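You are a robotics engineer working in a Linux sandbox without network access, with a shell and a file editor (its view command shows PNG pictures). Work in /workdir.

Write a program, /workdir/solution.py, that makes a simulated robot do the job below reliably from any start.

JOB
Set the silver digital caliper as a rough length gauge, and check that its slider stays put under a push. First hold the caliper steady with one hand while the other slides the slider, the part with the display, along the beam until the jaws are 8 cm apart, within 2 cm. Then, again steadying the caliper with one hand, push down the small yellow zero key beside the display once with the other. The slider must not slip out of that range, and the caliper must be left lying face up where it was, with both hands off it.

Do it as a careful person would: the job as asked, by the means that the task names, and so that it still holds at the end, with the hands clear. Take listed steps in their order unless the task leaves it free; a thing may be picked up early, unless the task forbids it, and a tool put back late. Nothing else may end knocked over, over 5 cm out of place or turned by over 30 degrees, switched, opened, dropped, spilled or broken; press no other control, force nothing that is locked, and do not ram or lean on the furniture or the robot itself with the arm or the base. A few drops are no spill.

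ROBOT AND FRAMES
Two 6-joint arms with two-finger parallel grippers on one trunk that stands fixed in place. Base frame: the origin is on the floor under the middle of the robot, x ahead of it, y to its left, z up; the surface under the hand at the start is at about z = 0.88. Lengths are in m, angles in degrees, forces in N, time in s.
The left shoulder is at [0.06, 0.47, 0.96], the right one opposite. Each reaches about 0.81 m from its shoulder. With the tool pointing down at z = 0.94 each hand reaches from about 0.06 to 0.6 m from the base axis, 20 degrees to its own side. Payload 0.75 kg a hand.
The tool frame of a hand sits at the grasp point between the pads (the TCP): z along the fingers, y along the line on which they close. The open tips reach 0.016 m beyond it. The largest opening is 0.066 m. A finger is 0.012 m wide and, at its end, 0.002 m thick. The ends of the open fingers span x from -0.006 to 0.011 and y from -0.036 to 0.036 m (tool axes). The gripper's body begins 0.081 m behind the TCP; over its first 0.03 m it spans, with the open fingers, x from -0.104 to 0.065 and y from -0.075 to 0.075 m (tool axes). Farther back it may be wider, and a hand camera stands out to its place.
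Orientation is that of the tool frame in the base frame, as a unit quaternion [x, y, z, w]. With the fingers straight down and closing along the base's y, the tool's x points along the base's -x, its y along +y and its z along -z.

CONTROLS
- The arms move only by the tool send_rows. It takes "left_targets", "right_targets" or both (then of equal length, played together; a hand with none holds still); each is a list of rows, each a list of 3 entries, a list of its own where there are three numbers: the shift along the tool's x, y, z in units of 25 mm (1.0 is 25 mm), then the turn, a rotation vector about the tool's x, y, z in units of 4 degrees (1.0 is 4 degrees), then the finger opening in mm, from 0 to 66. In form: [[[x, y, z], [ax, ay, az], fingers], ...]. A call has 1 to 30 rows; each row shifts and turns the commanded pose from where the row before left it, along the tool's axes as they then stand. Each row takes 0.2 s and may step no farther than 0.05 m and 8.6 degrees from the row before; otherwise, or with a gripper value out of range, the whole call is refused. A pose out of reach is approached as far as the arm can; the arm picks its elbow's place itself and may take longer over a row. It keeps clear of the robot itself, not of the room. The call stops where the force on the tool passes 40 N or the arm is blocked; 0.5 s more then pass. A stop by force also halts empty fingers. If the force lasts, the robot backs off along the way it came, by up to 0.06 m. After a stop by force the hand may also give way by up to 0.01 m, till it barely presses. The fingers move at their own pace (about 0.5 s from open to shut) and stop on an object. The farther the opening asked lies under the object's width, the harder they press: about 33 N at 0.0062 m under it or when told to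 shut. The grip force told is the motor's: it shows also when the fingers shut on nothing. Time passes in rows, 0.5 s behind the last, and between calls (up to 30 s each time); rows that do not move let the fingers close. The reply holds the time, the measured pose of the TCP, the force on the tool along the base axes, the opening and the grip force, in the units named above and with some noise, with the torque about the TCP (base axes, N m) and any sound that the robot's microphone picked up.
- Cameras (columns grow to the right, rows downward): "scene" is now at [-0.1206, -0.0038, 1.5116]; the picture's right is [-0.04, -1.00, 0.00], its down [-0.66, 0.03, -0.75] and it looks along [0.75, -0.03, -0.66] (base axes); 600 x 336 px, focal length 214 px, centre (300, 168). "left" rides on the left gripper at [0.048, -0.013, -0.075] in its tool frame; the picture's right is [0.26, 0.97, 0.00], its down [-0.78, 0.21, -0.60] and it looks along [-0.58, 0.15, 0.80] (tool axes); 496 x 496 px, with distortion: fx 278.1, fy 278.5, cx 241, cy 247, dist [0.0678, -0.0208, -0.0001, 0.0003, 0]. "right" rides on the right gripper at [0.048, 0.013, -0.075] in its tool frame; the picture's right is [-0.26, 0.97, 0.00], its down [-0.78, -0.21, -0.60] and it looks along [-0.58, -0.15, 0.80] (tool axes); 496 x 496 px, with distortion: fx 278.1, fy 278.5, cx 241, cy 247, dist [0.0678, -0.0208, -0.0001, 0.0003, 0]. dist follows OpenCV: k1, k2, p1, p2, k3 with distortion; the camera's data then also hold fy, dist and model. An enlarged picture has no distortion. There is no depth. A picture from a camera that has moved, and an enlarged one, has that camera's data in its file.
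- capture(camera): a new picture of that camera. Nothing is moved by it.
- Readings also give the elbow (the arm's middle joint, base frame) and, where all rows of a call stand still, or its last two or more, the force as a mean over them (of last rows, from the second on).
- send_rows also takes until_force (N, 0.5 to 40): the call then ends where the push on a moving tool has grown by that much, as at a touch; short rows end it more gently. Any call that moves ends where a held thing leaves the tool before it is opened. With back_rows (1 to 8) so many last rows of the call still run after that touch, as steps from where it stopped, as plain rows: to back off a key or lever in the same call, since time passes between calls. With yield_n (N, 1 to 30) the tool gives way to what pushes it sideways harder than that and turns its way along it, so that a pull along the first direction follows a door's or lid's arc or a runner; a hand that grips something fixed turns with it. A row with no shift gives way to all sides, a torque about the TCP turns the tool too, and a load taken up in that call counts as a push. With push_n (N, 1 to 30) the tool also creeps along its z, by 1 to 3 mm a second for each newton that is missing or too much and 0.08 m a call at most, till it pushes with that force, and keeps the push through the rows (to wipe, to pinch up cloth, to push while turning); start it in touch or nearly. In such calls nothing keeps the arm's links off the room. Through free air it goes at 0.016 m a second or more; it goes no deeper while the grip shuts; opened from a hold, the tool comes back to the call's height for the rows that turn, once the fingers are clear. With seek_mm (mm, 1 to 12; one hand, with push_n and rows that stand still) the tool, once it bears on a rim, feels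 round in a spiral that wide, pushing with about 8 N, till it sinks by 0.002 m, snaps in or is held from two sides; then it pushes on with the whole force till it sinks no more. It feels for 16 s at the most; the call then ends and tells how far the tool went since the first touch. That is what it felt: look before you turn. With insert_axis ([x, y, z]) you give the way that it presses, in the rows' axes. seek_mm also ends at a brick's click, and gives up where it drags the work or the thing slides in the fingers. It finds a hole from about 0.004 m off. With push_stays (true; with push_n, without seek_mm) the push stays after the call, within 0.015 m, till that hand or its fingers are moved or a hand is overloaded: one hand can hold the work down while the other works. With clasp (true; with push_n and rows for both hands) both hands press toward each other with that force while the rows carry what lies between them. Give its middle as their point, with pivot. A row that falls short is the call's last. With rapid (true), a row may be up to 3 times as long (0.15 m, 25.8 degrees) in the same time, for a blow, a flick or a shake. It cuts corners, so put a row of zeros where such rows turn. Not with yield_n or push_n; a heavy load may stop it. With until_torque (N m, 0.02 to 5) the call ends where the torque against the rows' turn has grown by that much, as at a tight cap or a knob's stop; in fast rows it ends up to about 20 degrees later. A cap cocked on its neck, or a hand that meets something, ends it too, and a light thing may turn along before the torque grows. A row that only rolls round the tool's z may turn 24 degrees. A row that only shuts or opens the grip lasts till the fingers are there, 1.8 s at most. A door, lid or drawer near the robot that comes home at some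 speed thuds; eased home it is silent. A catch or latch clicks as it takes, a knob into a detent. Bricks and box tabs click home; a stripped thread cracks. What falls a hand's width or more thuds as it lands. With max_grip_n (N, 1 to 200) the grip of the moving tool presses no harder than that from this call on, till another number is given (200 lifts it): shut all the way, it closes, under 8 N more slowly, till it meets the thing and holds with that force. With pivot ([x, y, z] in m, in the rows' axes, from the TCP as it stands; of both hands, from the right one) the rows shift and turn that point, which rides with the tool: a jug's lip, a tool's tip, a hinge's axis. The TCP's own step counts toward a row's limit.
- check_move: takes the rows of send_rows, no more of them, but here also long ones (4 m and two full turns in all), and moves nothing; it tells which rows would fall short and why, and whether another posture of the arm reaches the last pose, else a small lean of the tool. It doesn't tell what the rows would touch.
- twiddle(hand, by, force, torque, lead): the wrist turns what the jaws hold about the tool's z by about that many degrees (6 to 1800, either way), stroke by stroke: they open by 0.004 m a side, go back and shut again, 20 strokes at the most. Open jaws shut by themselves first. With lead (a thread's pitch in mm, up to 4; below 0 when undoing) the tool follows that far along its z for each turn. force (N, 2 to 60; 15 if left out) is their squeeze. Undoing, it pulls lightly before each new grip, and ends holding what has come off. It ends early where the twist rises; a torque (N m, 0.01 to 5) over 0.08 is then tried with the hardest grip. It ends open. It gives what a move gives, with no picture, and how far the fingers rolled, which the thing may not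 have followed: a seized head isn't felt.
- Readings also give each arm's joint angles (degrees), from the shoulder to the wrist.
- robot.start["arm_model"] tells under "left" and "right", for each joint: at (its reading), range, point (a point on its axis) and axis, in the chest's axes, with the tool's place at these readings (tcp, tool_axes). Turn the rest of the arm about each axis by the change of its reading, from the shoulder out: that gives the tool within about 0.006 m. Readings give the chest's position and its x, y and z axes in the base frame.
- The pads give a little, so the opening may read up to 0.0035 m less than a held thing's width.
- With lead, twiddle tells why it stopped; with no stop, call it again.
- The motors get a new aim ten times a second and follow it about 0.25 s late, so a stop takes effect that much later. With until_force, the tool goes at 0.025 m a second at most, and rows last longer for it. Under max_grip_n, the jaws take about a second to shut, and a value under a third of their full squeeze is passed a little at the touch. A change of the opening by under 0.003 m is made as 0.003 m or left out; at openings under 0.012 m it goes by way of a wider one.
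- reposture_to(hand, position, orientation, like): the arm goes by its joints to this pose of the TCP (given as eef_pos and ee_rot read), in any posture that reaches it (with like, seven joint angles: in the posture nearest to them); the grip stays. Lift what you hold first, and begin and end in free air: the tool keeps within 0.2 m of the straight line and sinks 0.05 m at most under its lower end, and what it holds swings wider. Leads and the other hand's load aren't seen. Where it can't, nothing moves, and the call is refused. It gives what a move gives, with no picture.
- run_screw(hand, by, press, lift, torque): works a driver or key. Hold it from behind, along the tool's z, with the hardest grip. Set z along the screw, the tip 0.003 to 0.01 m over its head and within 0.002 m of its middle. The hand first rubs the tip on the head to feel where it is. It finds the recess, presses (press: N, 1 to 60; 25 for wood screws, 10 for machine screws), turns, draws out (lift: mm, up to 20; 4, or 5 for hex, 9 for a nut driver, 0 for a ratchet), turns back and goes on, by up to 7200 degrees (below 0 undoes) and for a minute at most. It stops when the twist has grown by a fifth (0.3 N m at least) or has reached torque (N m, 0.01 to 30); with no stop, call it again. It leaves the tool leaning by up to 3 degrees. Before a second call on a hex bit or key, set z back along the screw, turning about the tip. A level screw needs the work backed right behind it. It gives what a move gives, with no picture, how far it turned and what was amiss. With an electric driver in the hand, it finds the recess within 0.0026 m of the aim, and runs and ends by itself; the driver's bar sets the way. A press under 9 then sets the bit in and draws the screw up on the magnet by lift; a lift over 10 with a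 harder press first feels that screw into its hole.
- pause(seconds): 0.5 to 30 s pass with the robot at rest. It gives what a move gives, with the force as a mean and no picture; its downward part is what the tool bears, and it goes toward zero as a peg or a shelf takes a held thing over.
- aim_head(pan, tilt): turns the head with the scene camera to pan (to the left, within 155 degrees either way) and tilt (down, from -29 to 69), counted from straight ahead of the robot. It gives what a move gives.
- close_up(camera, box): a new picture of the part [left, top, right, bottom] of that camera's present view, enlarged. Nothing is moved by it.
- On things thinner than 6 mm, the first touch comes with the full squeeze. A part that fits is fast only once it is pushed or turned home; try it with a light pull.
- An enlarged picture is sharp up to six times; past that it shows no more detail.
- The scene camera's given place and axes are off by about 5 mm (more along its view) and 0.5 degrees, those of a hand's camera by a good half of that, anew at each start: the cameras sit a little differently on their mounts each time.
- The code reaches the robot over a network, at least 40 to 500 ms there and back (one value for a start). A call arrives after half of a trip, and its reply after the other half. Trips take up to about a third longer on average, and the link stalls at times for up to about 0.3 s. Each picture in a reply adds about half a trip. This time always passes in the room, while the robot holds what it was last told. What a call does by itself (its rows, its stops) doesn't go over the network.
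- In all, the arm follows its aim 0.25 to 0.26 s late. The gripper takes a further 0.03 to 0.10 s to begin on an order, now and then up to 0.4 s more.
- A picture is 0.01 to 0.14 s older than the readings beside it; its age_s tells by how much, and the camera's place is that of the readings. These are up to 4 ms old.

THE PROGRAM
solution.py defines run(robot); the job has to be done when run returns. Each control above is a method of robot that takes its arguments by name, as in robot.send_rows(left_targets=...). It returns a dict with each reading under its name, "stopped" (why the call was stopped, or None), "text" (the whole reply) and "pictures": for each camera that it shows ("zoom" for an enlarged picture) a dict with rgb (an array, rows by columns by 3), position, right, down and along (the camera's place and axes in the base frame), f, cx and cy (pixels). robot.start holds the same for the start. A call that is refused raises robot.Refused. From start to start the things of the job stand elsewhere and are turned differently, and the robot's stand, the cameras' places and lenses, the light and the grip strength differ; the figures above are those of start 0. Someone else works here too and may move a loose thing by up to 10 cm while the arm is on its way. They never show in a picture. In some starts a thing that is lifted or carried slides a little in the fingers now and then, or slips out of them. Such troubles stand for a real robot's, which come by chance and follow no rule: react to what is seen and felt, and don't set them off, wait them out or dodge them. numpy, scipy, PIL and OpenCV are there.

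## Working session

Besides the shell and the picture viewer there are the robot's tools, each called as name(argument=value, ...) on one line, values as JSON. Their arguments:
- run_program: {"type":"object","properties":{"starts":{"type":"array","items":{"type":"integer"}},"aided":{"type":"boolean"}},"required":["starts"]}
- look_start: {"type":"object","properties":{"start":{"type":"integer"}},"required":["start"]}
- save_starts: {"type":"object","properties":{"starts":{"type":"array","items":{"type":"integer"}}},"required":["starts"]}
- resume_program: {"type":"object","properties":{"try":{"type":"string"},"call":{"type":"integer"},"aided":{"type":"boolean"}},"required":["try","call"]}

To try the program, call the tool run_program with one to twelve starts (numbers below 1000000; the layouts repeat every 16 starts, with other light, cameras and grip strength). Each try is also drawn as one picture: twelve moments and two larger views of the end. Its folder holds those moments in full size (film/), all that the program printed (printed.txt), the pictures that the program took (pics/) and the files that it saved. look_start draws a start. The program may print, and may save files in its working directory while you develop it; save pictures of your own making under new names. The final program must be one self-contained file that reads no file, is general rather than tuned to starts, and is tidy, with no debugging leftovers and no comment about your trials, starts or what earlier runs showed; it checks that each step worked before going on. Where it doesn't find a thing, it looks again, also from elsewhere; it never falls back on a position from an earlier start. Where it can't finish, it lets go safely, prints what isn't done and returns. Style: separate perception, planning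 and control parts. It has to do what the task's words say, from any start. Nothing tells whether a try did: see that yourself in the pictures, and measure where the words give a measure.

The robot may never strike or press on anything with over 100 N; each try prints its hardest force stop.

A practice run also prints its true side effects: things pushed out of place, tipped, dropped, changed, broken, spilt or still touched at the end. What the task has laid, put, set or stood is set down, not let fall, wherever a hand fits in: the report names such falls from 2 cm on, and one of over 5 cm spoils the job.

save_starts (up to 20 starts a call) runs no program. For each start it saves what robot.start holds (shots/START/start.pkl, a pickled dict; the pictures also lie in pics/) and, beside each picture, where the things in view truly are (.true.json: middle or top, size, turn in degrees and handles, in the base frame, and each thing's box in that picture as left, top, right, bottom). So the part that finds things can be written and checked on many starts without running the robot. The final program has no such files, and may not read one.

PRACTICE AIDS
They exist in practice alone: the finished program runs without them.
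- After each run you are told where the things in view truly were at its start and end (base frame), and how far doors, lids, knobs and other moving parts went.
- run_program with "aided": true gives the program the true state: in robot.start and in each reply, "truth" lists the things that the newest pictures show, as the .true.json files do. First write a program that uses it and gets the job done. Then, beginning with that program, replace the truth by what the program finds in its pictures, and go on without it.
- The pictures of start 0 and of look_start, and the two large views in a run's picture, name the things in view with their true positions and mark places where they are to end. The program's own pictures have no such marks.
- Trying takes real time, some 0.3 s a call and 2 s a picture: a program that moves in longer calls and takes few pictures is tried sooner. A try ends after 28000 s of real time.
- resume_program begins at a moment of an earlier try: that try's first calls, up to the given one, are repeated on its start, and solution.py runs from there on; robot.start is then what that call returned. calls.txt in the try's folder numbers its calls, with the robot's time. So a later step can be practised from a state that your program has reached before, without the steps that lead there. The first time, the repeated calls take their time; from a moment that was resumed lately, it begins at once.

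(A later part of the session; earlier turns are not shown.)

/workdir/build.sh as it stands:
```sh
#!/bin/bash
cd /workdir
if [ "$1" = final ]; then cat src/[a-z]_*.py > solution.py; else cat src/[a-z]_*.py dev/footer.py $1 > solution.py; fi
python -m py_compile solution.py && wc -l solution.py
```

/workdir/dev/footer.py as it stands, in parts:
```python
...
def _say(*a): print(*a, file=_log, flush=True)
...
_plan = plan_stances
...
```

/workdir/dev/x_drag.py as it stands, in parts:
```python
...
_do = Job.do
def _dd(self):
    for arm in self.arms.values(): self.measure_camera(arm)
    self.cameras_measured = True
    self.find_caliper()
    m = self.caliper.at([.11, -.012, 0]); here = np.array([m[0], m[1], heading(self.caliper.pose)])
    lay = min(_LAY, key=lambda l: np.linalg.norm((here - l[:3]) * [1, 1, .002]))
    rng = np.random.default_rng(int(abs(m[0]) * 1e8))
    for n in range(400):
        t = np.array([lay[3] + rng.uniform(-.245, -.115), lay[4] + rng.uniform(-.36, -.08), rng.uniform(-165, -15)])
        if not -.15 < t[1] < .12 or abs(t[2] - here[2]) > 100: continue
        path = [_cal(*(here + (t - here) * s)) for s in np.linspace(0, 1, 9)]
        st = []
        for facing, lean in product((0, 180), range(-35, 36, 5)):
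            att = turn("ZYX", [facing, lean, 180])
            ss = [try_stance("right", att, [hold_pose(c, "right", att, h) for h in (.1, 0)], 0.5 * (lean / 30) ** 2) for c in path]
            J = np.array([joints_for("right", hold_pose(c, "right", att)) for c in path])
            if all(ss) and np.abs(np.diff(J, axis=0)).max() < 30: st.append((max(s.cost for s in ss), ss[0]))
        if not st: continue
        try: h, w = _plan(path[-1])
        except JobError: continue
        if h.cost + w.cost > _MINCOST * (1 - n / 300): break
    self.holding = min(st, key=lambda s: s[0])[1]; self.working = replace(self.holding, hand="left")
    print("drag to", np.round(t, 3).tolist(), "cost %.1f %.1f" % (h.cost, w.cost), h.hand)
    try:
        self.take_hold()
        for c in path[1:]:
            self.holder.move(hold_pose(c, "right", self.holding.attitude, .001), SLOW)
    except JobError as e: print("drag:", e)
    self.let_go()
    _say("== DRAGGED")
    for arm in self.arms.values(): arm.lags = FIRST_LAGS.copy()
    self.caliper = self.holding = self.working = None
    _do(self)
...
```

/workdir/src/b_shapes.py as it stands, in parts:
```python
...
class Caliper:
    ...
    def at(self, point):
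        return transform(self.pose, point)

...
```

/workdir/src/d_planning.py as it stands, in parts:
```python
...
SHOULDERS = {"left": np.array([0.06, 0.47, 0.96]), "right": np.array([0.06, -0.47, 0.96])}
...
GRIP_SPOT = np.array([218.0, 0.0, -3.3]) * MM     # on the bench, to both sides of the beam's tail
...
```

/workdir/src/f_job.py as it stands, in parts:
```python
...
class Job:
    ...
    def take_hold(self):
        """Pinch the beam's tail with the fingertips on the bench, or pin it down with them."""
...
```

run_program(starts=[99,102,104])

```text
start 99: the program ran to its end; ended at 129 s after 76 calls; force stops 0; side effects: none; picture: runs/030_start99/film.png
truly, at the start (base frame, m): digital caliper middle [0.391, -0.106, 0.884], turned -22.0 degrees; caliper slider middle [0.323, -0.068, 0.889], slid to -0.0 (shut 0.0, open 0.15); caliper zero key middle [0.323, -0.078, 0.896], slid to -0.0 (shut 0.0, open 0.001); caliper power key middle [0.304, -0.07, 0.897], slid to -0.0 (shut 0.0, open 0.001); caliper lock screw middle [0.323, -0.046, 0.886], turned to 0.0 degrees (shut 0.0, open 180.0); steel block middle [0.595, 0.16, 0.89], turned -90.0 degrees; aluminium block middle [0.59, 0.245, 0.895], turned -90.0 degrees; short clamp bolt middle [0.642, -0.284, 0.891], turned 77.0 degrees; flange nut middle [0.639, -0.3, 0.89], turned 77.0 degrees
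truly, at the end (base frame, m): digital caliper middle [0.392, -0.105, 0.885], turned -23.0 degrees; caliper slider middle [0.402, -0.098, 0.888], slid to 0.0824 (shut 0.0, open 0.15); caliper zero key middle [0.401, -0.107, 0.896], slid to -0.0 (shut 0.0, open 0.001); caliper power key middle [0.382, -0.099, 0.896], slid to -0.0 (shut 0.0, open 0.001); caliper lock screw middle [0.402, -0.075, 0.885], turned to 0.0 degrees (shut 0.0, open 180.0); aluminium block middle [0.59, 0.245, 0.895], turned -90.0 degrees; vise knob middle [0.62, 0.359, 0.913], turned to -0.0 degrees (shut 0.0, open 360.0); steel block middle [0.595, 0.16, 0.89], turned -90.0 degrees; flange nut middle [0.639, -0.3, 0.89], turned 77.0 degrees; short clamp bolt middle [0.642, -0.284, 0.891], turned 77.0 degrees
truly, parts that move: caliper slider slides from 0 (shut) to 150 (open) mm: -0 at the start, -0 to 82.6 on the way, 82.4 at the end; caliper zero key slides from 0 (shut) to 1 (open) mm: -0 at the start, -0 to 1 on the way, -0 at the end; caliper power key slides from 0 (shut) to 1 (open) mm: -0 at the start, -0 to -0 on the way, -0 at the end; caliper lock screw turns from 0 (shut) to 180 (open) degrees: 0 at the start, 0 to 0 on the way, 0 at the end; vise knob turns from 0 (shut) to 360 (open) degrees: -0 at the start, -0 to -0 on the way, -0 at the end; vise jaw slides from -40 (shut) to 44 (open) mm: -0 at the start, -0 to -0 on the way, -0 at the end; short bolt's clamp plate slides from 0 (shut) to 66 (open) mm: 11 at the start, 11 to 11 on the way, 11 at the end; pink grinding wheel turns from 0 (shut) to 360 (open) degrees: -0 at the start, -0 to -0 on the way, -0 at the end
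Done: the zero key is pressed and the jaws stay 82 mm apart.

start 102: the program ran to its end; ended at 146 s after 77 calls; force stops 0; side effects: none; picture: runs/030_start102/film.png
truly, at the start (base frame, m): digital caliper middle [0.408, -0.088, 0.884], turned -45.0 degrees; caliper slider middle [0.361, -0.026, 0.889], slid to -0.0 (shut 0.0, open 0.15); caliper zero key middle [0.356, -0.035, 0.896], slid to -0.0 (shut 0.0, open 0.001); caliper power key middle [0.342, -0.021, 0.897], slid to -0.0 (shut 0.0, open 0.001); caliper lock screw middle [0.369, -0.006, 0.886], turned to 0.0 degrees (shut 0.0, open 180.0); steel block middle [0.595, 0.16, 0.89], turned -90.0 degrees; aluminium block middle [0.59, 0.245, 0.895], turned -90.0 degrees
truly, at the end (base frame, m): digital caliper middle [0.409, -0.088, 0.885], turned -46.0 degrees; caliper slider middle [0.417, -0.081, 0.888], slid to 0.0777 (shut 0.0, open 0.15); caliper zero key middle [0.413, -0.09, 0.896], slid to -0.0 (shut 0.0, open 0.001); caliper power key middle [0.399, -0.076, 0.896], slid to -0.0 (shut 0.0, open 0.001); caliper lock screw middle [0.427, -0.061, 0.885], turned to 0.0 degrees (shut 0.0, open 180.0); aluminium block middle [0.59, 0.245, 0.895], turned -90.0 degrees; vise knob middle [0.62, 0.359, 0.913], turned to -0.0 degrees (shut 0.0, open 360.0); steel block middle [0.595, 0.16, 0.89], turned -90.0 degrees; flange nut middle [0.639, -0.3, 0.89], turned 77.0 degrees; short clamp bolt middle [0.642, -0.284, 0.891], turned 77.0 degrees
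truly, parts that move: caliper slider slides from 0 (shut) to 150 (open) mm: -0 at the start, -0 to 77.7 on the way, 77.7 at the end; caliper zero key slides from 0 (shut) to 1 (open) mm: -0 at the start, -0 to 1 on the way, -0 at the end; caliper power key slides from 0 (shut) to 1 (open) mm: -0 at the start, -0 to -0 on the way, -0 at the end; caliper lock screw turns from 0 (shut) to 180 (open) degrees: 0 at the start, 0 to 0 on the way, 0 at the end; vise knob turns from 0 (shut) to 360 (open) degrees: -0 at the start, -0 to -0 on the way, -0 at the end; vise jaw slides from -40 (shut) to 44 (open) mm: -0 at the start, -0 to -0 on the way, -0 at the end; short bolt's clamp plate slides from 0 (shut) to 66 (open) mm: 11 at the start, 11 to 11 on the way, 11 at the end; pink grinding wheel turns from 0 (shut) to 360 (open) degrees: -0 at the start, -0 to -0 on the way, -0 at the end
Done: the zero key is pressed and the jaws stay 78 mm apart.

start 104: the program ran to its end; ended at 116 s after 76 calls; force stops 0; side effects: none; picture: runs/030_start104/film.png
truly, at the start (base frame, m): digital caliper middle [0.407, 0.002, 0.884], turned -79.0 degrees; caliper slider middle [0.403, 0.079, 0.889], slid to -0.0 (shut 0.0, open 0.15); caliper zero key middle [0.394, 0.074, 0.896], slid to -0.0 (shut 0.0, open 0.001); caliper power key middle [0.391, 0.094, 0.897], slid to -0.0 (shut 0.0, open 0.001); steel block middle [0.545, 0.16, 0.89], turned -90.0 degrees; aluminium block middle [0.54, 0.245, 0.895], turned -90.0 degrees; grinder switch middle [0.636, -0.025, 0.905], turned to -12.0 degrees (shut -12.0, open 12.0); short clamp bolt middle [0.592, -0.284, 0.891], turned 77.0 degrees; vise knob middle [0.57, 0.359, 0.913], turned to -0.0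 degrees (shut 0.0, open 360.0); short bolt's clamp plate middle [0.609, -0.269, 0.892], slid to 0.011 (shut 0.0, open 0.066); flange nut middle [0.589, -0.3, 0.89], turned 77.0 degrees; small plastic bag middle [0.656, -0.159, 0.883]
truly, at the end (base frame, m): digital caliper middle [0.416, 0.003, 0.885], turned -84.0 degrees; caliper slider middle [0.427, -0.001, 0.888], slid to 0.0818 (shut 0.0, open 0.15); caliper zero key middle [0.419, -0.005, 0.896], slid to -0.0 (shut 0.0, open 0.001); aluminium block middle [0.54, 0.245, 0.895], turned -90.0 degrees; vise knob middle [0.57, 0.359, 0.913], turned to -0.0 degrees (shut 0.0, open 360.0); steel block middle [0.545, 0.16, 0.89], turned -90.0 degrees; flange nut middle [0.589, -0.3, 0.89], turned 77.0 degrees; caliper power key middle [0.417, 0.015, 0.896], slid to -0.0 (shut 0.0, open 0.001); short clamp bolt middle [0.592, -0.284, 0.891], turned 77.0 degrees; short bolt's clamp plate middle [0.609, -0.269, 0.892], slid to 0.011 (shut 0.0, open 0.066); drill vise middle [0.57, 0.49, 0.903], turned -90.0 degrees; caliper lock screw middle [0.447, 0.009, 0.885], turned to 0.0 degrees (shut 0.0, open 180.0); brass block middle [0.63, 0.255, 0.892], turned -90.0 degrees
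truly, parts that move: caliper slider slides from 0 (shut) to 150 (open) mm: -0 at the start, -0 to 81.8 on the way, 81.8 at the end; caliper zero key slides from 0 (shut) to 1 (open) mm: -0 at the start, -0 to 1 on the way, -0 at the end; caliper power key slides from 0 (shut) to 1 (open) mm: -0 at the start, -0 to -0 on the way, -0 at the end; grinder switch turns from -12 (shut) to 12 (open) degrees: -12 at the start, -12 to -12 on the way, -12 at the end; vise knob turns from 0 (shut) to 360 (open) degrees: -0 at the start, -0 to -0 on the way, -0 at the end; short bolt's clamp plate slides from 0 (shut) to 66 (open) mm: 11 at the start, 11 to 11 on the way, 11 at the end; vise jaw slides from -40 (shut) to 44 (open) mm: -0 at the start, -0 to -0 on the way, -0 at the end; pink grinding wheel turns from 0 (shut) to 360 (open) degrees: -0 at the start, -0 to -0 on the way, -0 at the end
Done: the zero key is pressed and the jaws stay 82 mm apart.
```

```bash
cd /workdir && python dev/sum.py 030 | cut -c1-200; for s in 99 102 104; do echo; grep -E " r tip|tip \[2[0-3][0-9]" runs/030_start$s/dev.log | sed -E 's/st \[[^]]*\]//' | cut -c1-130 | sed -n '7,22p'; done; grep -n "push 12" -A1 runs/030*/dev.log | grep LOOK | cut -c1-60
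```

```text
## 030_start102 PLAN right [180.   0. -25.] 2.3 [ 90. -12. -40.] 1.8 find take meas push meas pres meas let_ find
   push 0/-2/-0.7 0/-2/-0.7 0/-2/-0.6 1/-2/-0.7 1/-2/-0.7 1/-2/-1.0 1/-1/-0.8
   worst 0.86 LOOK31 hand b73/73 h0/0 s183/223 t0/0 st [-0.1 -0.3  0.5  0.9 -0.2  0.8  0.6] gap 76.1 tip [111.3 -11.5  23.9]
   maxF 29 heard ['click'] stopped []
## 030_start104 PLAN right [-150.    0.  -25.] 2.5 [ 75. -12. -20.] 0.4 find take meas push meas pres meas let_ find
   push -4/-0/0.8 -4/0/0.8 -4/1/1.2 -4/1/1.6 -4/1/1.8 -4/2/2.2 -4/2/2.5
   worst 0.85 LOOK31 hand b100/100 h0/0 s197/249 t0/0 st [ 0.  -0.4 -0.3  0.   0.4  0.4 -0.4] gap 80.6 tip [116.  -11.8  22.
   maxF 25 heard ['click'] stopped []
## 030_start99 PLAN right [180.   0. -25.] 2.3 [ 60. -12. -40.] 1.9 find take meas push meas pres meas let_ find
   push -4/-2/-0.8 -5/-2/-0.6 -5/-2/-0.6 -5/-1/-0.6 -5/-2/-0.6 -5/-2/-0.4 -5/-2/-0.5
   worst 0.81 LOOK31 hand b60/60 h0/0 s159/212 t0/0 st [ 0.1  0.  -0.1  0.2  0.1 -0.1  0.1] gap 80.9 tip [116.1 -12.3  22.5]
   maxF 24 heard ['click'] stopped []

  LOOK07 hand b183/183 h0/0 s0/0 t70/70  gap 0.6 tip [213.2  -0.3  11.4] was [214.2   0.   11.5] 
30s c18 r tip [213.2  -2.8  -1. ] err [-1.9 -2.6 -1. ] 0.8 F [-3.1 -2.8 16. ] w 0.0 push 12.0 
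  LOOK08 hand b148/148 h0/0 s0/0 t0/0  gap 0.6 tip [213.2  -3.   -0.5] was [213.2  -2.8  -1. ] 
  LOOK09 hand b148/148 h0/0 s0/0 t0/0  gap 0.6 tip [213.2  -3.   -0.5] was [213.2  -3.   -0.5] 
  LOOK15 hand b149/149 h0/0 s0/0 t0/0  gap -0.0 tip [213.1  -2.9  -0.7] was [213.1  -2.5  -0.6] 
  LOOK17 hand b149/149 h0/0 s0/0 t0/0  gap 6.0 tip [213.2  -2.9  -0.6] was [213.2  -2.9  -0.7] 
  LOOK19 hand b152/152 h0/0 s0/0 t0/0  gap 18.5 tip [213.8  -3.   -0.5] was [213.8  -3.   -0.5] 
  LOOK21 hand b154/154 h0/0 s0/0 t0/0  gap 32.0 tip [214.   -3.   -0.5] was [214.   -3.   -0.5] 
  LOOK23 hand b154/154 h0/0 s0/0 t0/0  gap 45.7 tip [214.1  -3.   -0.5] was [214.1  -2.9  -0.6] 
  LOOK25 hand b148/148 h0/0 s0/0 t0/0  gap 57.4 tip [214.3  -3.   -0.5] was [214.3  -3.   -0.5] 
  LOOK27 hand b149/149 h0/0 s0/0 t0/0  gap 70.3 tip [214.4  -3.   -0.5] was [214.4  -3.2  -0.6] 
  LOOK32 hand b149/149 h0/0 s0/0 t0/0  gap 80.9 tip [214.7  -3.   -0.5] was [214.7  -3.1  -0.5] 
122s c72 r tip [211.7  -1.1  70.8] err [-1.7 -1.9 -8.9] 1.4 F [ 4.4  6.5 -5.6] w 0.0  
126s c73 r tip [  60.4 -246.8  218.1] err [-1.1 -2.4  3.9] 1.1 F [ 6.9 11.3  8.8] w 65.7  

  LOOK07 hand b181/181 h0/0 s0/0 t74/74  gap 0.3 tip [213.7  -0.4  12.4] was [213.1   0.1  12.3] 
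34s c18 r tip [213.6  -2.5   0.2] err [-1.5 -2.3  0.2] 0.6 F [-0.5 -3.5 15.3] w 0.0 push 12.0 
  LOOK08 hand b149/149 h0/0 s0/0 t0/0  gap 0.3 tip [213.5  -2.9   0.6] was [213.6  -2.5   0.2] 
  LOOK09 hand b149/149 h0/0 s0/0 t0/0  gap 0.3 tip [213.6  -2.9   0.6] was [213.6  -2.9   0.6] 
  LOOK15 hand b149/149 h0/0 s0/0 t0/0  gap 0.1 tip [213.6  -2.9   0.7] was [213.6  -3.    0.6] 
  LOOK17 hand b148/148 h0/0 s0/0 t0/0  gap 2.2 tip [213.8  -2.9   0.6] was [213.8  -3.    0.6] 
  LOOK19 hand b149/149 h0/0 s0/0 t0/0  gap 14.1 tip [214.3  -2.9   0.4] was [214.3  -3.1   0.3] 
  LOOK21 hand b152/152 h0/0 s0/0 t0/0  gap 27.6 tip [214.8  -2.9   0.5] was [214.8  -3.1   0.4] 
  LOOK23 hand b146/146 h0/0 s0/0 t0/0  gap 40.5 tip [215.2  -3.    0.5] was [215.2  -3.    0.5] 
  LOOK25 hand b149/149 h0/0 s0/0 t0/0  gap 53.0 tip [215.6  -3.    0.5] was [215.6  -3.1   0.5] 
  LOOK27 hand b152/152 h0/0 s0/0 t0/0  gap 65.2 tip [216.2  -3.    0.6] was [216.2  -3.    0.6] 
  LOOK32 hand b150/150 h0/0 s0/0 t0/0  gap 76.1 tip [216.   -3.    0.6] was [216.   -2.9   0.6] 
138s c73 r tip [211.7  -0.6  76.4] err [-1.3 -3.  -6.8] 1.2 F [ 4.2 15.  -3.1] w 0.0  
142s c74 r tip [ 151.6 -274.4  218.7] err [ 1.2 -3.3  0.7] 0.9 F [ 2.7 13.4  7. ] w 65.6  

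  LOOK07 hand b173/173 h0/0 s0/0 t74/74  gap 0.0 tip [216.8  -1.5   9.2] was [215.9  -2.1   8.7] 
27s c18 r tip [215.7  -2.3  -0.7] err [ 0.6 -2.1 -0.6] 0.8 F [-2.5  4.  18.1] w 0.0 push 12.0 
  LOOK08 hand b145/145 h0/0 s0/0 t0/0  gap 0.0 tip [215.6  -2.7  -0.8] was [215.7  -2.3  -0.7] 
  LOOK09 hand b144/144 h0/0 s0/0 t0/0  gap 0.0 tip [215.7  -2.7  -0.8] was [215.7  -2.7  -0.8] 
  LOOK15 hand b147/147 h0/0 s0/0 t0/0  gap 0.6 tip [215.3  -2.5  -1. ] was [215.3  -1.7  -0.8] 
  LOOK17 hand b147/147 h0/0 s0/0 t0/0  gap 7.0 tip [215.5  -2.6  -1. ] was [215.4  -2.4  -1. ] 
  LOOK19 hand b145/145 h0/0 s0/0 t0/0  gap 18.0 tip [215.8  -2.6  -1. ] was [215.8  -2.5  -1. ] 
  LOOK21 hand b145/145 h0/0 s0/0 t0/0  gap 31.3 tip [216.1  -2.7  -1. ] was [216.1  -2.4  -1. ] 
  LOOK23 hand b148/148 h0/0 s0/0 t0/0  gap 44.1 tip [216.4  -2.7  -1.1] was [216.4  -2.5  -1.1] 
  LOOK25 hand b147/147 h0/0 s0/0 t0/0  gap 57.0 tip [216.8  -2.8  -1.2] was [216.8  -2.5  -1.2] 
  LOOK27 hand b148/148 h0/0 s0/0 t0/0  gap 69.0 tip [217.1  -3.   -1. ] was [217.1  -2.8  -1. ] 
  LOOK32 hand b146/147 h0/0 s0/0 t0/0  gap 80.6 tip [217.   -3.2  -0.9] was [216.9  -3.   -0.9] 
109s c72 r tip [209.4  -0.7  83.4] err [-0.8 -1.9  1.5] 0.1 F [-8.5 13.1  0.2] w 0.0  
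114s c73 r tip [ 385.4 -208.4  230.6] err [ 1.7 -2.1  3.3] 1.2 F [-4.7  7.1  2.5] w 66.0  
runs/030_start102/dev.log-17-  LOOK08 hand b149/149 h0/0 s0/
runs/030_start104/dev.log-17-  LOOK08 hand b145/145 h0/0 s0/
runs/030_start99/dev.log-17-  LOOK08 hand b148/148 h0/0 s0/0
```

```bash
cd /workdir && python - <<'E'
import cv2,numpy as np
ims=[cv2.resize(cv2.imread(f'runs/030_start{s}/ov_{n}hand.jpg'),(400,400)) for s,n in ((99,'07'),(99,'08'),(104,'32'))]
cv2.imwrite('m1.png',np.hstack(ims))
E
```

```text
(no output)
```

View /workdir/m1.png

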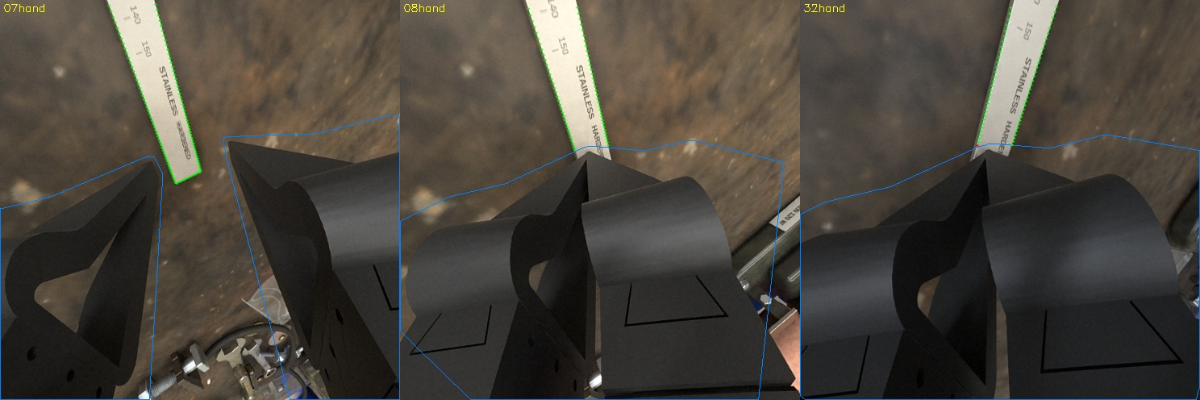

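```bash
cd /workdir && python - <<'E'
s=open('dev/x_drag.py').read()
s=s.replace("def _dd(self):\n","def _dd(self):\n    global GRIP_SPOT\n    _g0 = GRIP_SPOT; _g1 = np.array([.125, 0, -.0053])\n")
s=s.replace("        st = []\n","        st = []\n        GRIP_SPOT = _g0\n        if not .575 < np.linalg.norm((path[-1].at(_g0) - SHOULDERS['right'])[:2]) < .69: continue\n        GRIP_SPOT = _g1\n")
s=s.replace("        try: h, w = _plan(path[-1])\n","        GRIP_SPOT = _g0\n        try: h, w = _plan(path[-1])\n")
s=s.replace("if h.cost + w.cost > _MINCOST * (1 - n / 300): break","break")
s=s.replace("range(400)","range(3000)")
s=s.replace("    try:\n        self.take_hold()","    GRIP_SPOT = _g1\n    try:\n        self.take_hold()")
s=s.replace("    _say(\"== DRAGGED\")","    GRIP_SPOT = _g0\n    _say(\"== DRAGGED\")")
open('dev/x_drag3.py','w').write(s)
E
./build.sh dev/x_drag3.py
```

```text
1275 solution.py
```

run_program(starts=[96,101,105,106,108,115])

```text
start 96: the program ran to its end; ended at 180 s after 98 calls; force stops 0; side effects: caliper was pushed out of place; picture: runs/031_start96/film.png
truly, at the start (base frame, m): digital caliper middle [0.429, 0.016, 0.884], turned -91.0 degrees; caliper slider middle [0.441, 0.093, 0.889], slid to -0.0 (shut 0.0, open 0.15); caliper power key middle [0.432, 0.11, 0.897], slid to -0.0 (shut 0.0, open 0.001); steel block middle [0.595, 0.21, 0.89], turned -90.0 degrees; aluminium block middle [0.59, 0.295, 0.895], turned -90.0 degrees; vise knob middle [0.62, 0.41, 0.913], turned to -0.0 degrees (shut 0.0, open 360.0)
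truly, at the end (base frame, m): digital caliper middle [0.408, 0.114, 0.885], turned -149.0 degrees; caliper slider middle [0.411, 0.104, 0.888], slid to 0.0794 (shut 0.0, open 0.15); caliper zero key middle [0.404, 0.11, 0.896], slid to -0.0 (shut 0.0, open 0.001); caliper power key middle [0.421, 0.12, 0.896], slid to -0.0 (shut 0.0, open 0.001); caliper lock screw middle [0.429, 0.09, 0.885], turned to 0.0 degrees (shut 0.0, open 180.0); aluminium block middle [0.59, 0.295, 0.895], turned -90.0 degrees; steel block middle [0.595, 0.21, 0.89], turned -90.0 degrees; vise knob middle [0.62, 0.41, 0.913], turned to -0.0 degrees (shut 0.0, open 360.0); flange nut middle [0.639, -0.25, 0.89], turned 77.0 degrees
truly, parts that move: caliper slider slides from 0 (shut) to 150 (open) mm: -0 at the start, -0 to 79.4 on the way, 79.4 at the end; caliper power key slides from 0 (shut) to 1 (open) mm: -0 at the start, -0 to -0 on the way, -0 at the end; vise knob turns from 0 (shut) to 360 (open) degrees: -0 at the start, -0 to -0 on the way, -0 at the end; caliper zero key slides from 0 (shut) to 1 (open) mm: -0 at the start, -0 to 1 on the way, -0 at the end; short bolt's clamp plate slides from 0 (shut) to 66 (open) mm: 11 at the start, 11 to 11 on the way, 11 at the end; pink grinding wheel turns from 0 (shut) to 360 (open) degrees: -0 at the start, -0 to -0 on the way, -0 at the end; caliper lock screw turns from 0 (shut) to 180 (open) degrees: 0 at the start, 0 to 0 on the way, 0 at the end; vise jaw slides from -40 (shut) to 44 (open) mm: -0 at the start, -0 to -0 on the way, -0 at the end
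drag to [0.408, 0.113, -146.771] cost 0.4 0.4 right
Done: the zero key is pressed and the jaws stay 79 mm apart.

start 101: the program ran to its end; ended at 182 s after 106 calls; force stops 0; side effects: none; picture: runs/031_start101/film.png
truly, at the start (base frame, m): digital caliper middle [0.363, -0.08, 0.884], turned -63.0 degrees; caliper slider middle [0.337, -0.007, 0.889], slid to -0.0 (shut 0.0, open 0.15); caliper zero key middle [0.33, -0.014, 0.896], slid to -0.0 (shut 0.0, open 0.001); caliper power key middle [0.321, 0.004, 0.897], slid to -0.0 (shut 0.0, open 0.001); caliper lock screw middle [0.352, 0.01, 0.886], turned to 0.0 degrees (shut 0.0, open 180.0); steel block middle [0.545, 0.26, 0.89], turned -90.0 degrees; flange nut middle [0.589, -0.2, 0.89], turned 77.0 degrees; short clamp bolt middle [0.592, -0.184, 0.891], turned 77.0 degrees; grinder switch middle [0.636, 0.075, 0.905], turned to -12.0 degrees (shut -12.0, open 12.0); short bolt's clamp plate middle [0.61, -0.169, 0.892], slid to 0.011 (shut 0.0, open 0.066); aluminium block middle [0.54, 0.345, 0.895], turned -90.0 degrees
truly, at the end (base frame, m): digital caliper middle [0.362, -0.081, 0.885], turned -63.0 degrees; caliper slider middle [0.372, -0.079, 0.888], slid to 0.0795 (shut 0.0, open 0.15); caliper zero key middle [0.366, -0.086, 0.896], slid to -0.0 (shut 0.0, open 0.001); caliper power key middle [0.356, -0.068, 0.896], slid to -0.0 (shut 0.0, open 0.001); aluminium block middle [0.54, 0.345, 0.895], turned -90.0 degrees; caliper lock screw middle [0.387, -0.062, 0.885], turned to 0.0 degrees (shut 0.0, open 180.0); steel block middle [0.545, 0.26, 0.89], turned -90.0 degrees; nylon offcut middle [0.581, -0.258, 0.881], turned -65.0 degrees; vise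 knob middle [0.57, 0.459, 0.913], turned to -0.0 degrees (shut 0.0, open 360.0); flange nut middle [0.589, -0.2, 0.89], turned 77.0 degrees; front handwheel grip middle [0.554, -0.558, 0.934], turned to 0.0 degrees (shut 0.0, open 360.0); short clamp bolt middle [0.592, -0.184, 0.891], turned 77.0 degrees; brass block middle [0.63, 0.355, 0.892], turned -90.0 degrees; short bolt's clamp plate middle [0.61, -0.169, 0.892], slid to 0.011 (shut 0.0, open 0.066)
truly, parts that move: caliper slider slides from 0 (shut) to 150 (open) mm: -0 at the start, -0 to 79.5 on the way, 79.5 at the end; caliper zero key slides from 0 (shut) to 1 (open) mm: -0 at the start, -0 to 1 on the way, -0 at the end; caliper power key slides from 0 (shut) to 1 (open) mm: -0 at the start, -0 to -0 on the way, -0 at the end; caliper lock screw turns from 0 (shut) to 180 (open) degrees: 0 at the start, 0 to 0 on the way, 0 at the end; grinder switch turns from -12 (shut) to 12 (open) degrees: -12 at the start, -12 to -12 on the way, -12 at the end; short bolt's clamp plate slides from 0 (shut) to 66 (open) mm: 11 at the start, 11 to 11 on the way, 11 at the end; vise knob turns from 0 (shut) to 360 (open) degrees: -0 at the start, -0 to -0 on the way, -0 at the end; front handwheel grip turns from 0 (shut) to 360 (open) degrees: 0 at the start, 0 to 0 on the way, 0 at the end
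drag to [0.393, -0.021, -26.071] cost 3.2 0.5 right
drag: the holding fingers did not come down beside the beam
Letting go, because the holding fingers did not come down beside the beam.
Done: the zero key is pressed and the jaws stay 79 mm apart.

start 105: the program ran to its end; ended at 154 s after 104 calls; force stops 0; side effects: none; picture: runs/031_start105/film.png
truly, at the start (base frame, m): digital caliper middle [0.359, -0.079, 0.884], turned -74.0 degrees; caliper slider middle [0.349, -0.002, 0.889], slid to -0.0 (shut 0.0, open 0.15); caliper zero key middle [0.341, -0.008, 0.896], slid to -0.0 (shut 0.0, open 0.001); caliper power key middle [0.335, 0.011, 0.897], slid to -0.0 (shut 0.0, open 0.001); caliper lock screw middle [0.366, 0.011, 0.886], turned to 0.0 degrees (shut 0.0, open 180.0); steel block middle [0.595, 0.26, 0.89], turned -90.0 degrees; flange nut middle [0.639, -0.2, 0.89], turned 77.0 degrees; short clamp bolt middle [0.642, -0.184, 0.891], turned 77.0 degrees
truly, at the end (base frame, m): digital caliper middle [0.453, -0.004, 0.885], turned -24.0 degrees; caliper slider middle [0.463, 0.003, 0.888], slid to 0.0836 (shut 0.0, open 0.15); caliper zero key middle [0.462, -0.007, 0.896], slid to -0.0 (shut 0.0, open 0.001); aluminium block middle [0.59, 0.345, 0.895], turned -90.0 degrees; steel block middle [0.595, 0.26, 0.89], turned -90.0 degrees; caliper power key middle [0.444, 0.001, 0.896], slid to -0.0 (shut 0.0, open 0.001); caliper lock screw middle [0.465, 0.025, 0.885], turned to 0.0 degrees (shut 0.0, open 180.0); vise knob middle [0.62, 0.459, 0.913], turned to -0.0 degrees (shut 0.0, open 360.0)
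truly, parts that move: caliper slider slides from 0 (shut) to 150 (open) mm: -0 at the start, -0 to 83.8 on the way, 83.6 at the end; caliper zero key slides from 0 (shut) to 1 (open) mm: -0 at the start, -0 to 1 on the way, -0 at the end; caliper power key slides from 0 (shut) to 1 (open) mm: -0 at the start, -0 to -0 on the way, -0 at the end; caliper lock screw turns from 0 (shut) to 180 (open) degrees: 0 at the start, 0 to 0 on the way, 0 at the end; vise knob turns from 0 (shut) to 360 (open) degrees: -0 at the start, -0 to -0 on the way, -0 at the end; short bolt's clamp plate slides from 0 (shut) to 66 (open) mm: 11 at the start, 11 to 11 on the way, 11 at the end; pink grinding wheel turns from 0 (shut) to 360 (open) degrees: -0 at the start, -0 to -0 on the way, -0 at the end; long bolt's clamp plate slides from 0 (shut) to 76 (open) mm: 31.5 at the start, 31.5 to 31.5 on the way, 31.5 at the end
drag to [0.442, -0.013, -22.3] cost 3.7 0.8 right
Done: the zero key is pressed and the jaws stay 84 mm apart.

start 106: the program ran to its end; ended at 164 s after 86 calls; force stops 0; side effects: none; picture: runs/031_start106/film.png
truly, at the start (base frame, m): digital caliper middle [0.415, -0.026, 0.884], turned -88.0 degrees; caliper slider middle [0.422, 0.051, 0.889], slid to -0.0 (shut 0.0, open 0.15); caliper zero key middle [0.413, 0.047, 0.896], slid to -0.0 (shut 0.0, open 0.001); caliper power key middle [0.412, 0.067, 0.897], slid to -0.0 (shut 0.0, open 0.001); steel block middle [0.595, 0.26, 0.89], turned -90.0 degrees; short clamp bolt middle [0.642, -0.184, 0.891], turned 77.0 degrees; flange nut middle [0.639, -0.2, 0.89], turned 77.0 degrees
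truly, at the end (base frame, m): digital caliper middle [0.417, -0.027, 0.885], turned -88.0 degrees; caliper slider middle [0.427, -0.027, 0.888], slid to 0.0771 (shut 0.0, open 0.15); caliper zero key middle [0.418, -0.03, 0.896], slid to -0.0 (shut 0.0, open 0.001); aluminium block middle [0.59, 0.345, 0.895], turned -90.0 degrees; steel block middle [0.595, 0.26, 0.89], turned -90.0 degrees; caliper power key middle [0.417, -0.01, 0.896], slid to -0.0 (shut 0.0, open 0.001); caliper lock screw middle [0.448, -0.018, 0.885], turned to 0.0 degrees (shut 0.0, open 180.0); vise knob middle [0.62, 0.46, 0.913], turned to -0.0 degrees (shut 0.0, open 360.0)
truly, parts that move: caliper slider slides from 0 (shut) to 150 (open) mm: -0 at the start, -0 to 77.1 on the way, 77.1 at the end; caliper zero key slides from 0 (shut) to 1 (open) mm: -0 at the start, -0 to 1 on the way, -0 at the end; caliper power key slides from 0 (shut) to 1 (open) mm: -0 at the start, -0 to -0 on the way, -0 at the end; vise knob turns from 0 (shut) to 360 (open) degrees: -0 at the start, -0 to -0 on the way, -0 at the end; short bolt's clamp plate slides from 0 (shut) to 66 (open) mm: 11 at the start, 11 to 11 on the way, 11 at the end; grinder switch turns from -12 (shut) to 12 (open) degrees: -12 at the start, -12 to -12 on the way, -12 at the end; pink grinding wheel turns from 0 (shut) to 360 (open) degrees: -0 at the start, -0 to -0 on the way, -0 at the end; caliper lock screw turns from 0 (shut) to 180 (open) degrees: 0 at the start, 0 to 0 on the way, 0 at the end
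drag to [0.469, 0.106, -107.047] cost 0.7 1.0 right
drag: the right camera does not show the caliper where it was
Done: the zero key is pressed and the jaws stay 77 mm apart.

start 108: the program ran to its end; ended at 194 s after 97 calls; force stops 0; side effects: caliper was pushed out of place; picture: runs/031_start108/film.png
truly, at the start (base frame, m): digital caliper middle [0.478, -0.07, 0.884], turned -100.0 degrees; caliper slider middle [0.502, 0.004, 0.889], slid to -0.0 (shut 0.0, open 0.15); caliper zero key middle [0.492, 0.003, 0.896], slid to -0.0 (shut 0.0, open 0.001); steel block middle [0.595, 0.26, 0.89], turned -90.0 degrees
truly, at the end (base frame, m): digital caliper middle [0.466, 0.086, 0.885], turned -144.0 degrees; caliper slider middle [0.469, 0.075, 0.888], slid to 0.0814 (shut 0.0, open 0.15); caliper zero key middle [0.461, 0.081, 0.896], slid to -0.0 (shut 0.0, open 0.001); caliper power key middle [0.477, 0.093, 0.896], slid to -0.0 (shut 0.0, open 0.001); aluminium block middle [0.59, 0.345, 0.895], turned -90.0 degrees; steel block middle [0.595, 0.26, 0.89], turned -90.0 degrees; caliper lock screw middle [0.488, 0.063, 0.885], turned to 0.0 degrees (shut 0.0, open 180.0); vise knob middle [0.62, 0.459, 0.913], turned to -0.0 degrees (shut 0.0, open 360.0)
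truly, parts that move: caliper slider slides from 0 (shut) to 150 (open) mm: -0 at the start, -0 to 81.4 on the way, 81.4 at the end; caliper zero key slides from 0 (shut) to 1 (open) mm: -0 at the start, -0 to 1 on the way, -0 at the end; vise knob turns from 0 (shut) to 360 (open) degrees: -0 at the start, -0 to -0 on the way, -0 at the end; caliper power key slides from 0 (shut) to 1 (open) mm: -0 at the start, -0 to -0 on the way, -0 at the end; short bolt's clamp plate slides from 0 (shut) to 66 (open) mm: 11 at the start, 11 to 11 on the way, 11 at the end; grinder switch turns from -12 (shut) to 12 (open) degrees: -12 at the start, -12 to -12 on the way, -12 at the end; pink grinding wheel turns from 0 (shut) to 360 (open) degrees: -0 at the start, -0 to -0 on the way, -0 at the end; caliper lock screw turns from 0 (shut) to 180 (open) degrees: 0 at the start, 0 to 0 on the way, 0 at the end
drag to [0.46, 0.088, -143.638] cost 0.6 0.6 right
Done: the zero key is pressed and the jaws stay 81 mm apart.

start 115: the program ran to its end; ended at 187 s after 97 calls; force stops 0; side effects: caliper was pushed out of place; picture: runs/031_start115/film.png
truly, at the start (base frame, m): digital caliper middle [0.391, -0.106, 0.884], turned -22.0 degrees; caliper slider middle [0.323, -0.068, 0.889], slid to -0.0 (shut 0.0, open 0.15); caliper zero key middle [0.323, -0.078, 0.896], slid to -0.0 (shut 0.0, open 0.001); caliper power key middle [0.304, -0.07, 0.897], slid to -0.0 (shut 0.0, open 0.001); caliper lock screw middle [0.323, -0.046, 0.886], turned to 0.0 degrees (shut 0.0, open 180.0); steel block middle [0.595, 0.16, 0.89], turned -90.0 degrees; flange nut middle [0.639, -0.3, 0.89], turned 77.0 degrees; short clamp bolt middle [0.642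, -0.284, 0.891], turned 77.0 degrees; aluminium block middle [0.59, 0.245, 0.895], turned -90.0 degrees; short bolt's clamp plate middle [0.659, -0.269, 0.892], slid to 0.011 (shut 0.0, open 0.066)
truly, at the end (base frame, m): digital caliper middle [0.416, 0.076, 0.885], turned -82.0 degrees; caliper slider middle [0.427, 0.075, 0.888], slid to 0.0797 (shut 0.0, open 0.15); caliper zero key middle [0.418, 0.071, 0.896], slid to -0.0 (shut 0.0, open 0.001); caliper power key middle [0.415, 0.091, 0.896], slid to -0.0 (shut 0.0, open 0.001); caliper lock screw middle [0.446, 0.086, 0.885], turned to 0.0 degrees (shut 0.0, open 180.0); aluminium block middle [0.59, 0.245, 0.895], turned -90.0 degrees; vise knob middle [0.62, 0.359, 0.913], turned to -0.0 degrees (shut 0.0, open 360.0); steel block middle [0.595, 0.16, 0.89], turned -90.0 degrees; flange nut middle [0.639, -0.3, 0.89], turned 77.0 degrees; short clamp bolt middle [0.642, -0.284, 0.891], turned 77.0 degrees
truly, parts that move: caliper slider slides from 0 (shut) to 150 (open) mm: -0 at the start, -0 to 79.7 on the way, 79.7 at the end; caliper zero key slides from 0 (shut) to 1 (open) mm: -0 at the start, -0 to 1 on the way, -0 at the end; caliper power key slides from 0 (shut) to 1 (open) mm: -0 at the start, -0 to -0 on the way, -0 at the end; caliper lock screw turns from 0 (shut) to 180 (open) degrees: 0 at the start, 0 to 0 on the way, 0 at the end; short bolt's clamp plate slides from 0 (shut) to 66 (open) mm: 11 at the start, 11 to 11 on the way, 11 at the end; vise knob turns from 0 (shut) to 360 (open) degrees: -0 at the start, -0 to -0 on the way, -0 at the end; vise jaw slides from -40 (shut) to 44 (open) mm: -0 at the start, -0 to -0 on the way, -0 at the end; pink grinding wheel turns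 from 0 (shut) to 360 (open) degrees: -0 at the start, -0 to -0 on the way, -0 at the end
drag to [0.408, 0.079, -81.22] cost 0.8 0.2 right
Done: the zero key is pressed and the jaws stay 80 mm apart.
```

```bash
cd /workdir && python dev/sum.py 031 | grep -v "worst\|  push" | cut -c1-200; sed -E 's/st \[[^]]*\]//' runs/031_start101/dev.log | cut -c1-135 | head -52
```

```text
## 031_start101 PLAN right [180. -10.  -0.] 0.1 [ 90. -22. -30.] 0.7 | PLAN right [ 0. 30. -0.] 0.5 [ 90. -22. -30.] 0.7 find take let_ DRAG find take let_ find take meas push meas pres meas let_ find
   maxF 28 heard ['click'] stopped []
## 031_start105 PLAN right [180.   0. -35.] 3.7 [ 75. -12. -30.] 0.6 find take let_ DRAG find take meas push meas pres meas let_ find
   maxF 35 heard ['click'] stopped []
## 031_start106 PLAN right [180. -20.  -0.] 0.2 [ 90. -22. -20.] 0.6 find take let_ DRAG find take meas push meas pres meas let_ find
   maxF 24 heard ['click'] stopped []
## 031_start108 PLAN right [180. -30.  -0.] 0.6 [ 75. -22.  -0.] 0.7 find take let_ DRAG find take meas push meas pres meas let_ find
   maxF 30 heard ['click'] stopped []
## 031_start115 PLAN right [180. -30.  -0.] 0.9 [ 90. -12. -20.] 0.2 find take let_ DRAG find take meas push meas pres meas let_ find
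   maxF 35 heard ['click'] stopped []
## 031_start96 PLAN right [180. -25.  -0.] 0.4 [ 90. -22. -20.] 0.4 find take let_ DRAG find take meas push meas pres meas let_ find
   maxF 29 heard ['click'] stopped []
4s c1 l tip [ 260.1  313.1 1105.8] err [-1.6  3.3  1.9] 1.4 F [ 8.7 -8.2  8.9] w 66.0  
7s c3 r tip [ 260.9 -312.3 1108.5] err [-0.8 -2.5  4.6] 1.4 F [ 9.   7.3 10.4] w 66.0  
== find_caliper
  LOOK01 head b203/203 h118/118 s279/279 t48/48  gap 0.1 at [359.1 -79.5 890. ] yaw -63.0 
== take_hold
19s c9 r tip [125.6  -4.3  91.8] err [ 0.4 -0.6 -1.1] 0.3 F [ 13.7 -23.   -7.6] w 66.0  
  LOOK02 head b207/207 h120/120 s282/284 t49/49  gap 0.1 at [358.9 -79.5 890.3] yaw -62.9 
  LOOK03 hand b211/211 h82/82 s204/205 t0/0  gap -0.0 tip [123.6  -6.5  99.2] was [125.6  -4.3  91.8] 
23s c12 r tip [122.9   0.4  32.7] err [-1.2  0.4 -2. ] 0.1 F [0.1 1.6 4.9] w 36.0  
  LOOK04 head b45/45 h120/120 s173/174 t0/0  gap 0.2 at [360.3 -79.4 888.4] yaw -62.9 
  LOOK05 hand b247/247 h62/62 s247/250 t0/0  gap -0.3 tip [121.9  -1.2  32.6] was [122.9   0.4  32.7] 
26s c15 r tip [122.4  -0.    6.2] err [-2.3  0.  -0.5] 0.1 F [-4.7  4.8  5.8] w 36.0  
  LOOK06 head b10/10 h90/90 s92/95 t0/0  gap 0.3 at [361.3 -79.3 886.9] yaw -62.8 
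  LOOK07 hand b272/272 h20/20 s285/298 t0/0  gap -0.6 tip [122.   -0.4   6.7] was [122.4  -0.    6.2] 
28s c18 r tip [122.3   0.7   5.9] err [-2.6  0.5 11.3] 1.3 F [-13.4  13.7  11.7] w 36.6 push 3.0 
  LOOK08 hand b271/271 h23/23 s276/293 t0/0  gap -0.8 tip [121.9   0.3   5.8] was [122.3   0.7   5.9] 
== let_go
30s c20 l tip [-288.3   80.6  211.3] err [-2.8  2.3  1. ] 0.6 F [-9.3 -2.7 -9.4] w 66.0  
34s c21 r tip [117.3   4.   80.2] err [ 0.2 -0.6 -7.1] 0.8 F [-2.7  5.7 -4.7] w 36.0  
42s c23 r tip [ 268.2 -208.3  224.9] err [ 2.  -4.8  3.1] 0.8 F [-1.3 11.8  8.5] w 66.0  
== DRAGGED
== find_caliper
  LOOK09 head b203/203 h118/118 s279/279 t48/48  gap 0.1 at [359.1 -79.5 890. ] yaw -62.9 
PLAN right [180. -10.  -0.] 0.1 [ 90. -22. -30.] 0.7
== take_hold
49s c27 r tip [215.9   0.9  95.9] err [ 0.1  0.9 -0.8] 0.8 F [  2.2 -19.8  -4.9] w 66.0  
  LOOK10 head b207/207 h120/120 s283/284 t49/49  gap 0.1 at [359.2 -79.5 890. ] yaw -63.0 
  LOOK11 hand b158/158 h0/0 s0/0 t45/45  gap 0.1 tip [210.9  -1.8 106.3] was [215.9   0.9  95.9] 
53s c30 r tip [215.4   0.1  36.5] err [-1.7  0.1 -0.2] 0.5 F [-0.4  5.   6.6] w 36.0  
  LOOK12 head b189/189 h120/120 s282/283 t0/0  gap 0.2 at [359.7 -79.4 889.2] yaw -62.9 
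  LOOK13 hand b180/180 h0/0 s0/0 t66/66  gap 0.1 tip [214.3  -2.   37.7] was [215.4   0.1  36.5] 
56s c33 r tip [217.1   0.4   8.9] err [-0.6  0.5  0.2] 0.5 F [-2.   6.   6.5] w 36.0  
  LOOK14 head b157/157 h120/120 s282/283 t0/0  gap 0.2 at [359.7 -79.4 889.2] yaw -62.9 
  LOOK15 hand b199/199 h0/0 s0/0 t81/81  gap 0.1 tip [217.2  -0.3   8.6] was [217.1   0.4   8.9] 
59s c36 r tip [217.8   0.5   7.6] err [-0.2  0.3 10.9] 0.8 F [-0.8  4.1 24.9] w 37.0 push 3.0 
  LOOK16 hand b197/197 h0/0 s0/0 t82/82  gap 0.1 tip [217.3   0.2   7.6] was [217.8   0.5   7.6] 
== let_go
61s c38 l tip [-287.2   80.4  211.8] err [-1.7  2.1  1.6] 0.7 F [0.2 0.4 4.7] w 66.0  
65s c39 r tip [216.5   5.1  91.7] err [ 1.9 -1.  -1.9] 0.2 F [-2.7  9.1 -3.8] w 36.0  
70s c40 r tip [ 268.6 -207.9  225.1] err [ 2.2 -4.3  3.3] 0.7 F [-2.8 11.   7.7] w 66.0  
== find_caliper
  LOOK17 head b203/203 h118/118 s279/279 t48/48  gap 0.1 at [359.1 -79.5 890.1] yaw -63.0 
PLAN right [ 0. 30. -0.] 0.5 [ 90. -22. -30.] 0.7
== take_hold
81s c45 r tip [216.6   1.2  97.4] err [0.6 1.1 0.7] 0.6 F [  1.  -16.6  -3.3] w 66.0  
  LOOK18 head b207/207 h120/120 s283/284 t49/49  gap 0.1 at [359.2 -79.5 889.9] yaw -63.0 
  LOOK19 hand b144/144 h32/32 s108/111 t0/0  gap 0.1 tip [217.4   2.7 106.4] was [216.6   1.2  97.4] 
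85s c48 r tip [216.   -0.2  36.6] err [-1.1 -0.3 -0.1] 0.4 F [-0.2  4.3  6.6] w 36.0  
  LOOK20 head b186/186 h120/120 s282/283 t0/0  gap 0.2 at [359.7 -79.4 889.1] yaw -62.9 
  LOOK21 hand b150/150 h12/12 s65/82 t95/95  gap 0.2 tip [219.3  -0.7  37.4] was [216.   -0.2  36.6] 
88s c51 r tip [217.2  -0.4   8.9] err [-0.5 -0.4  0.2] 0.2 F [0.5 4.3 5.6] w 36.0  
  LOOK22 head b154/154 h120/120 s282/283 t0/0  gap 0.2 at [359.7 -79.4 889.1] yaw -62.9 
```

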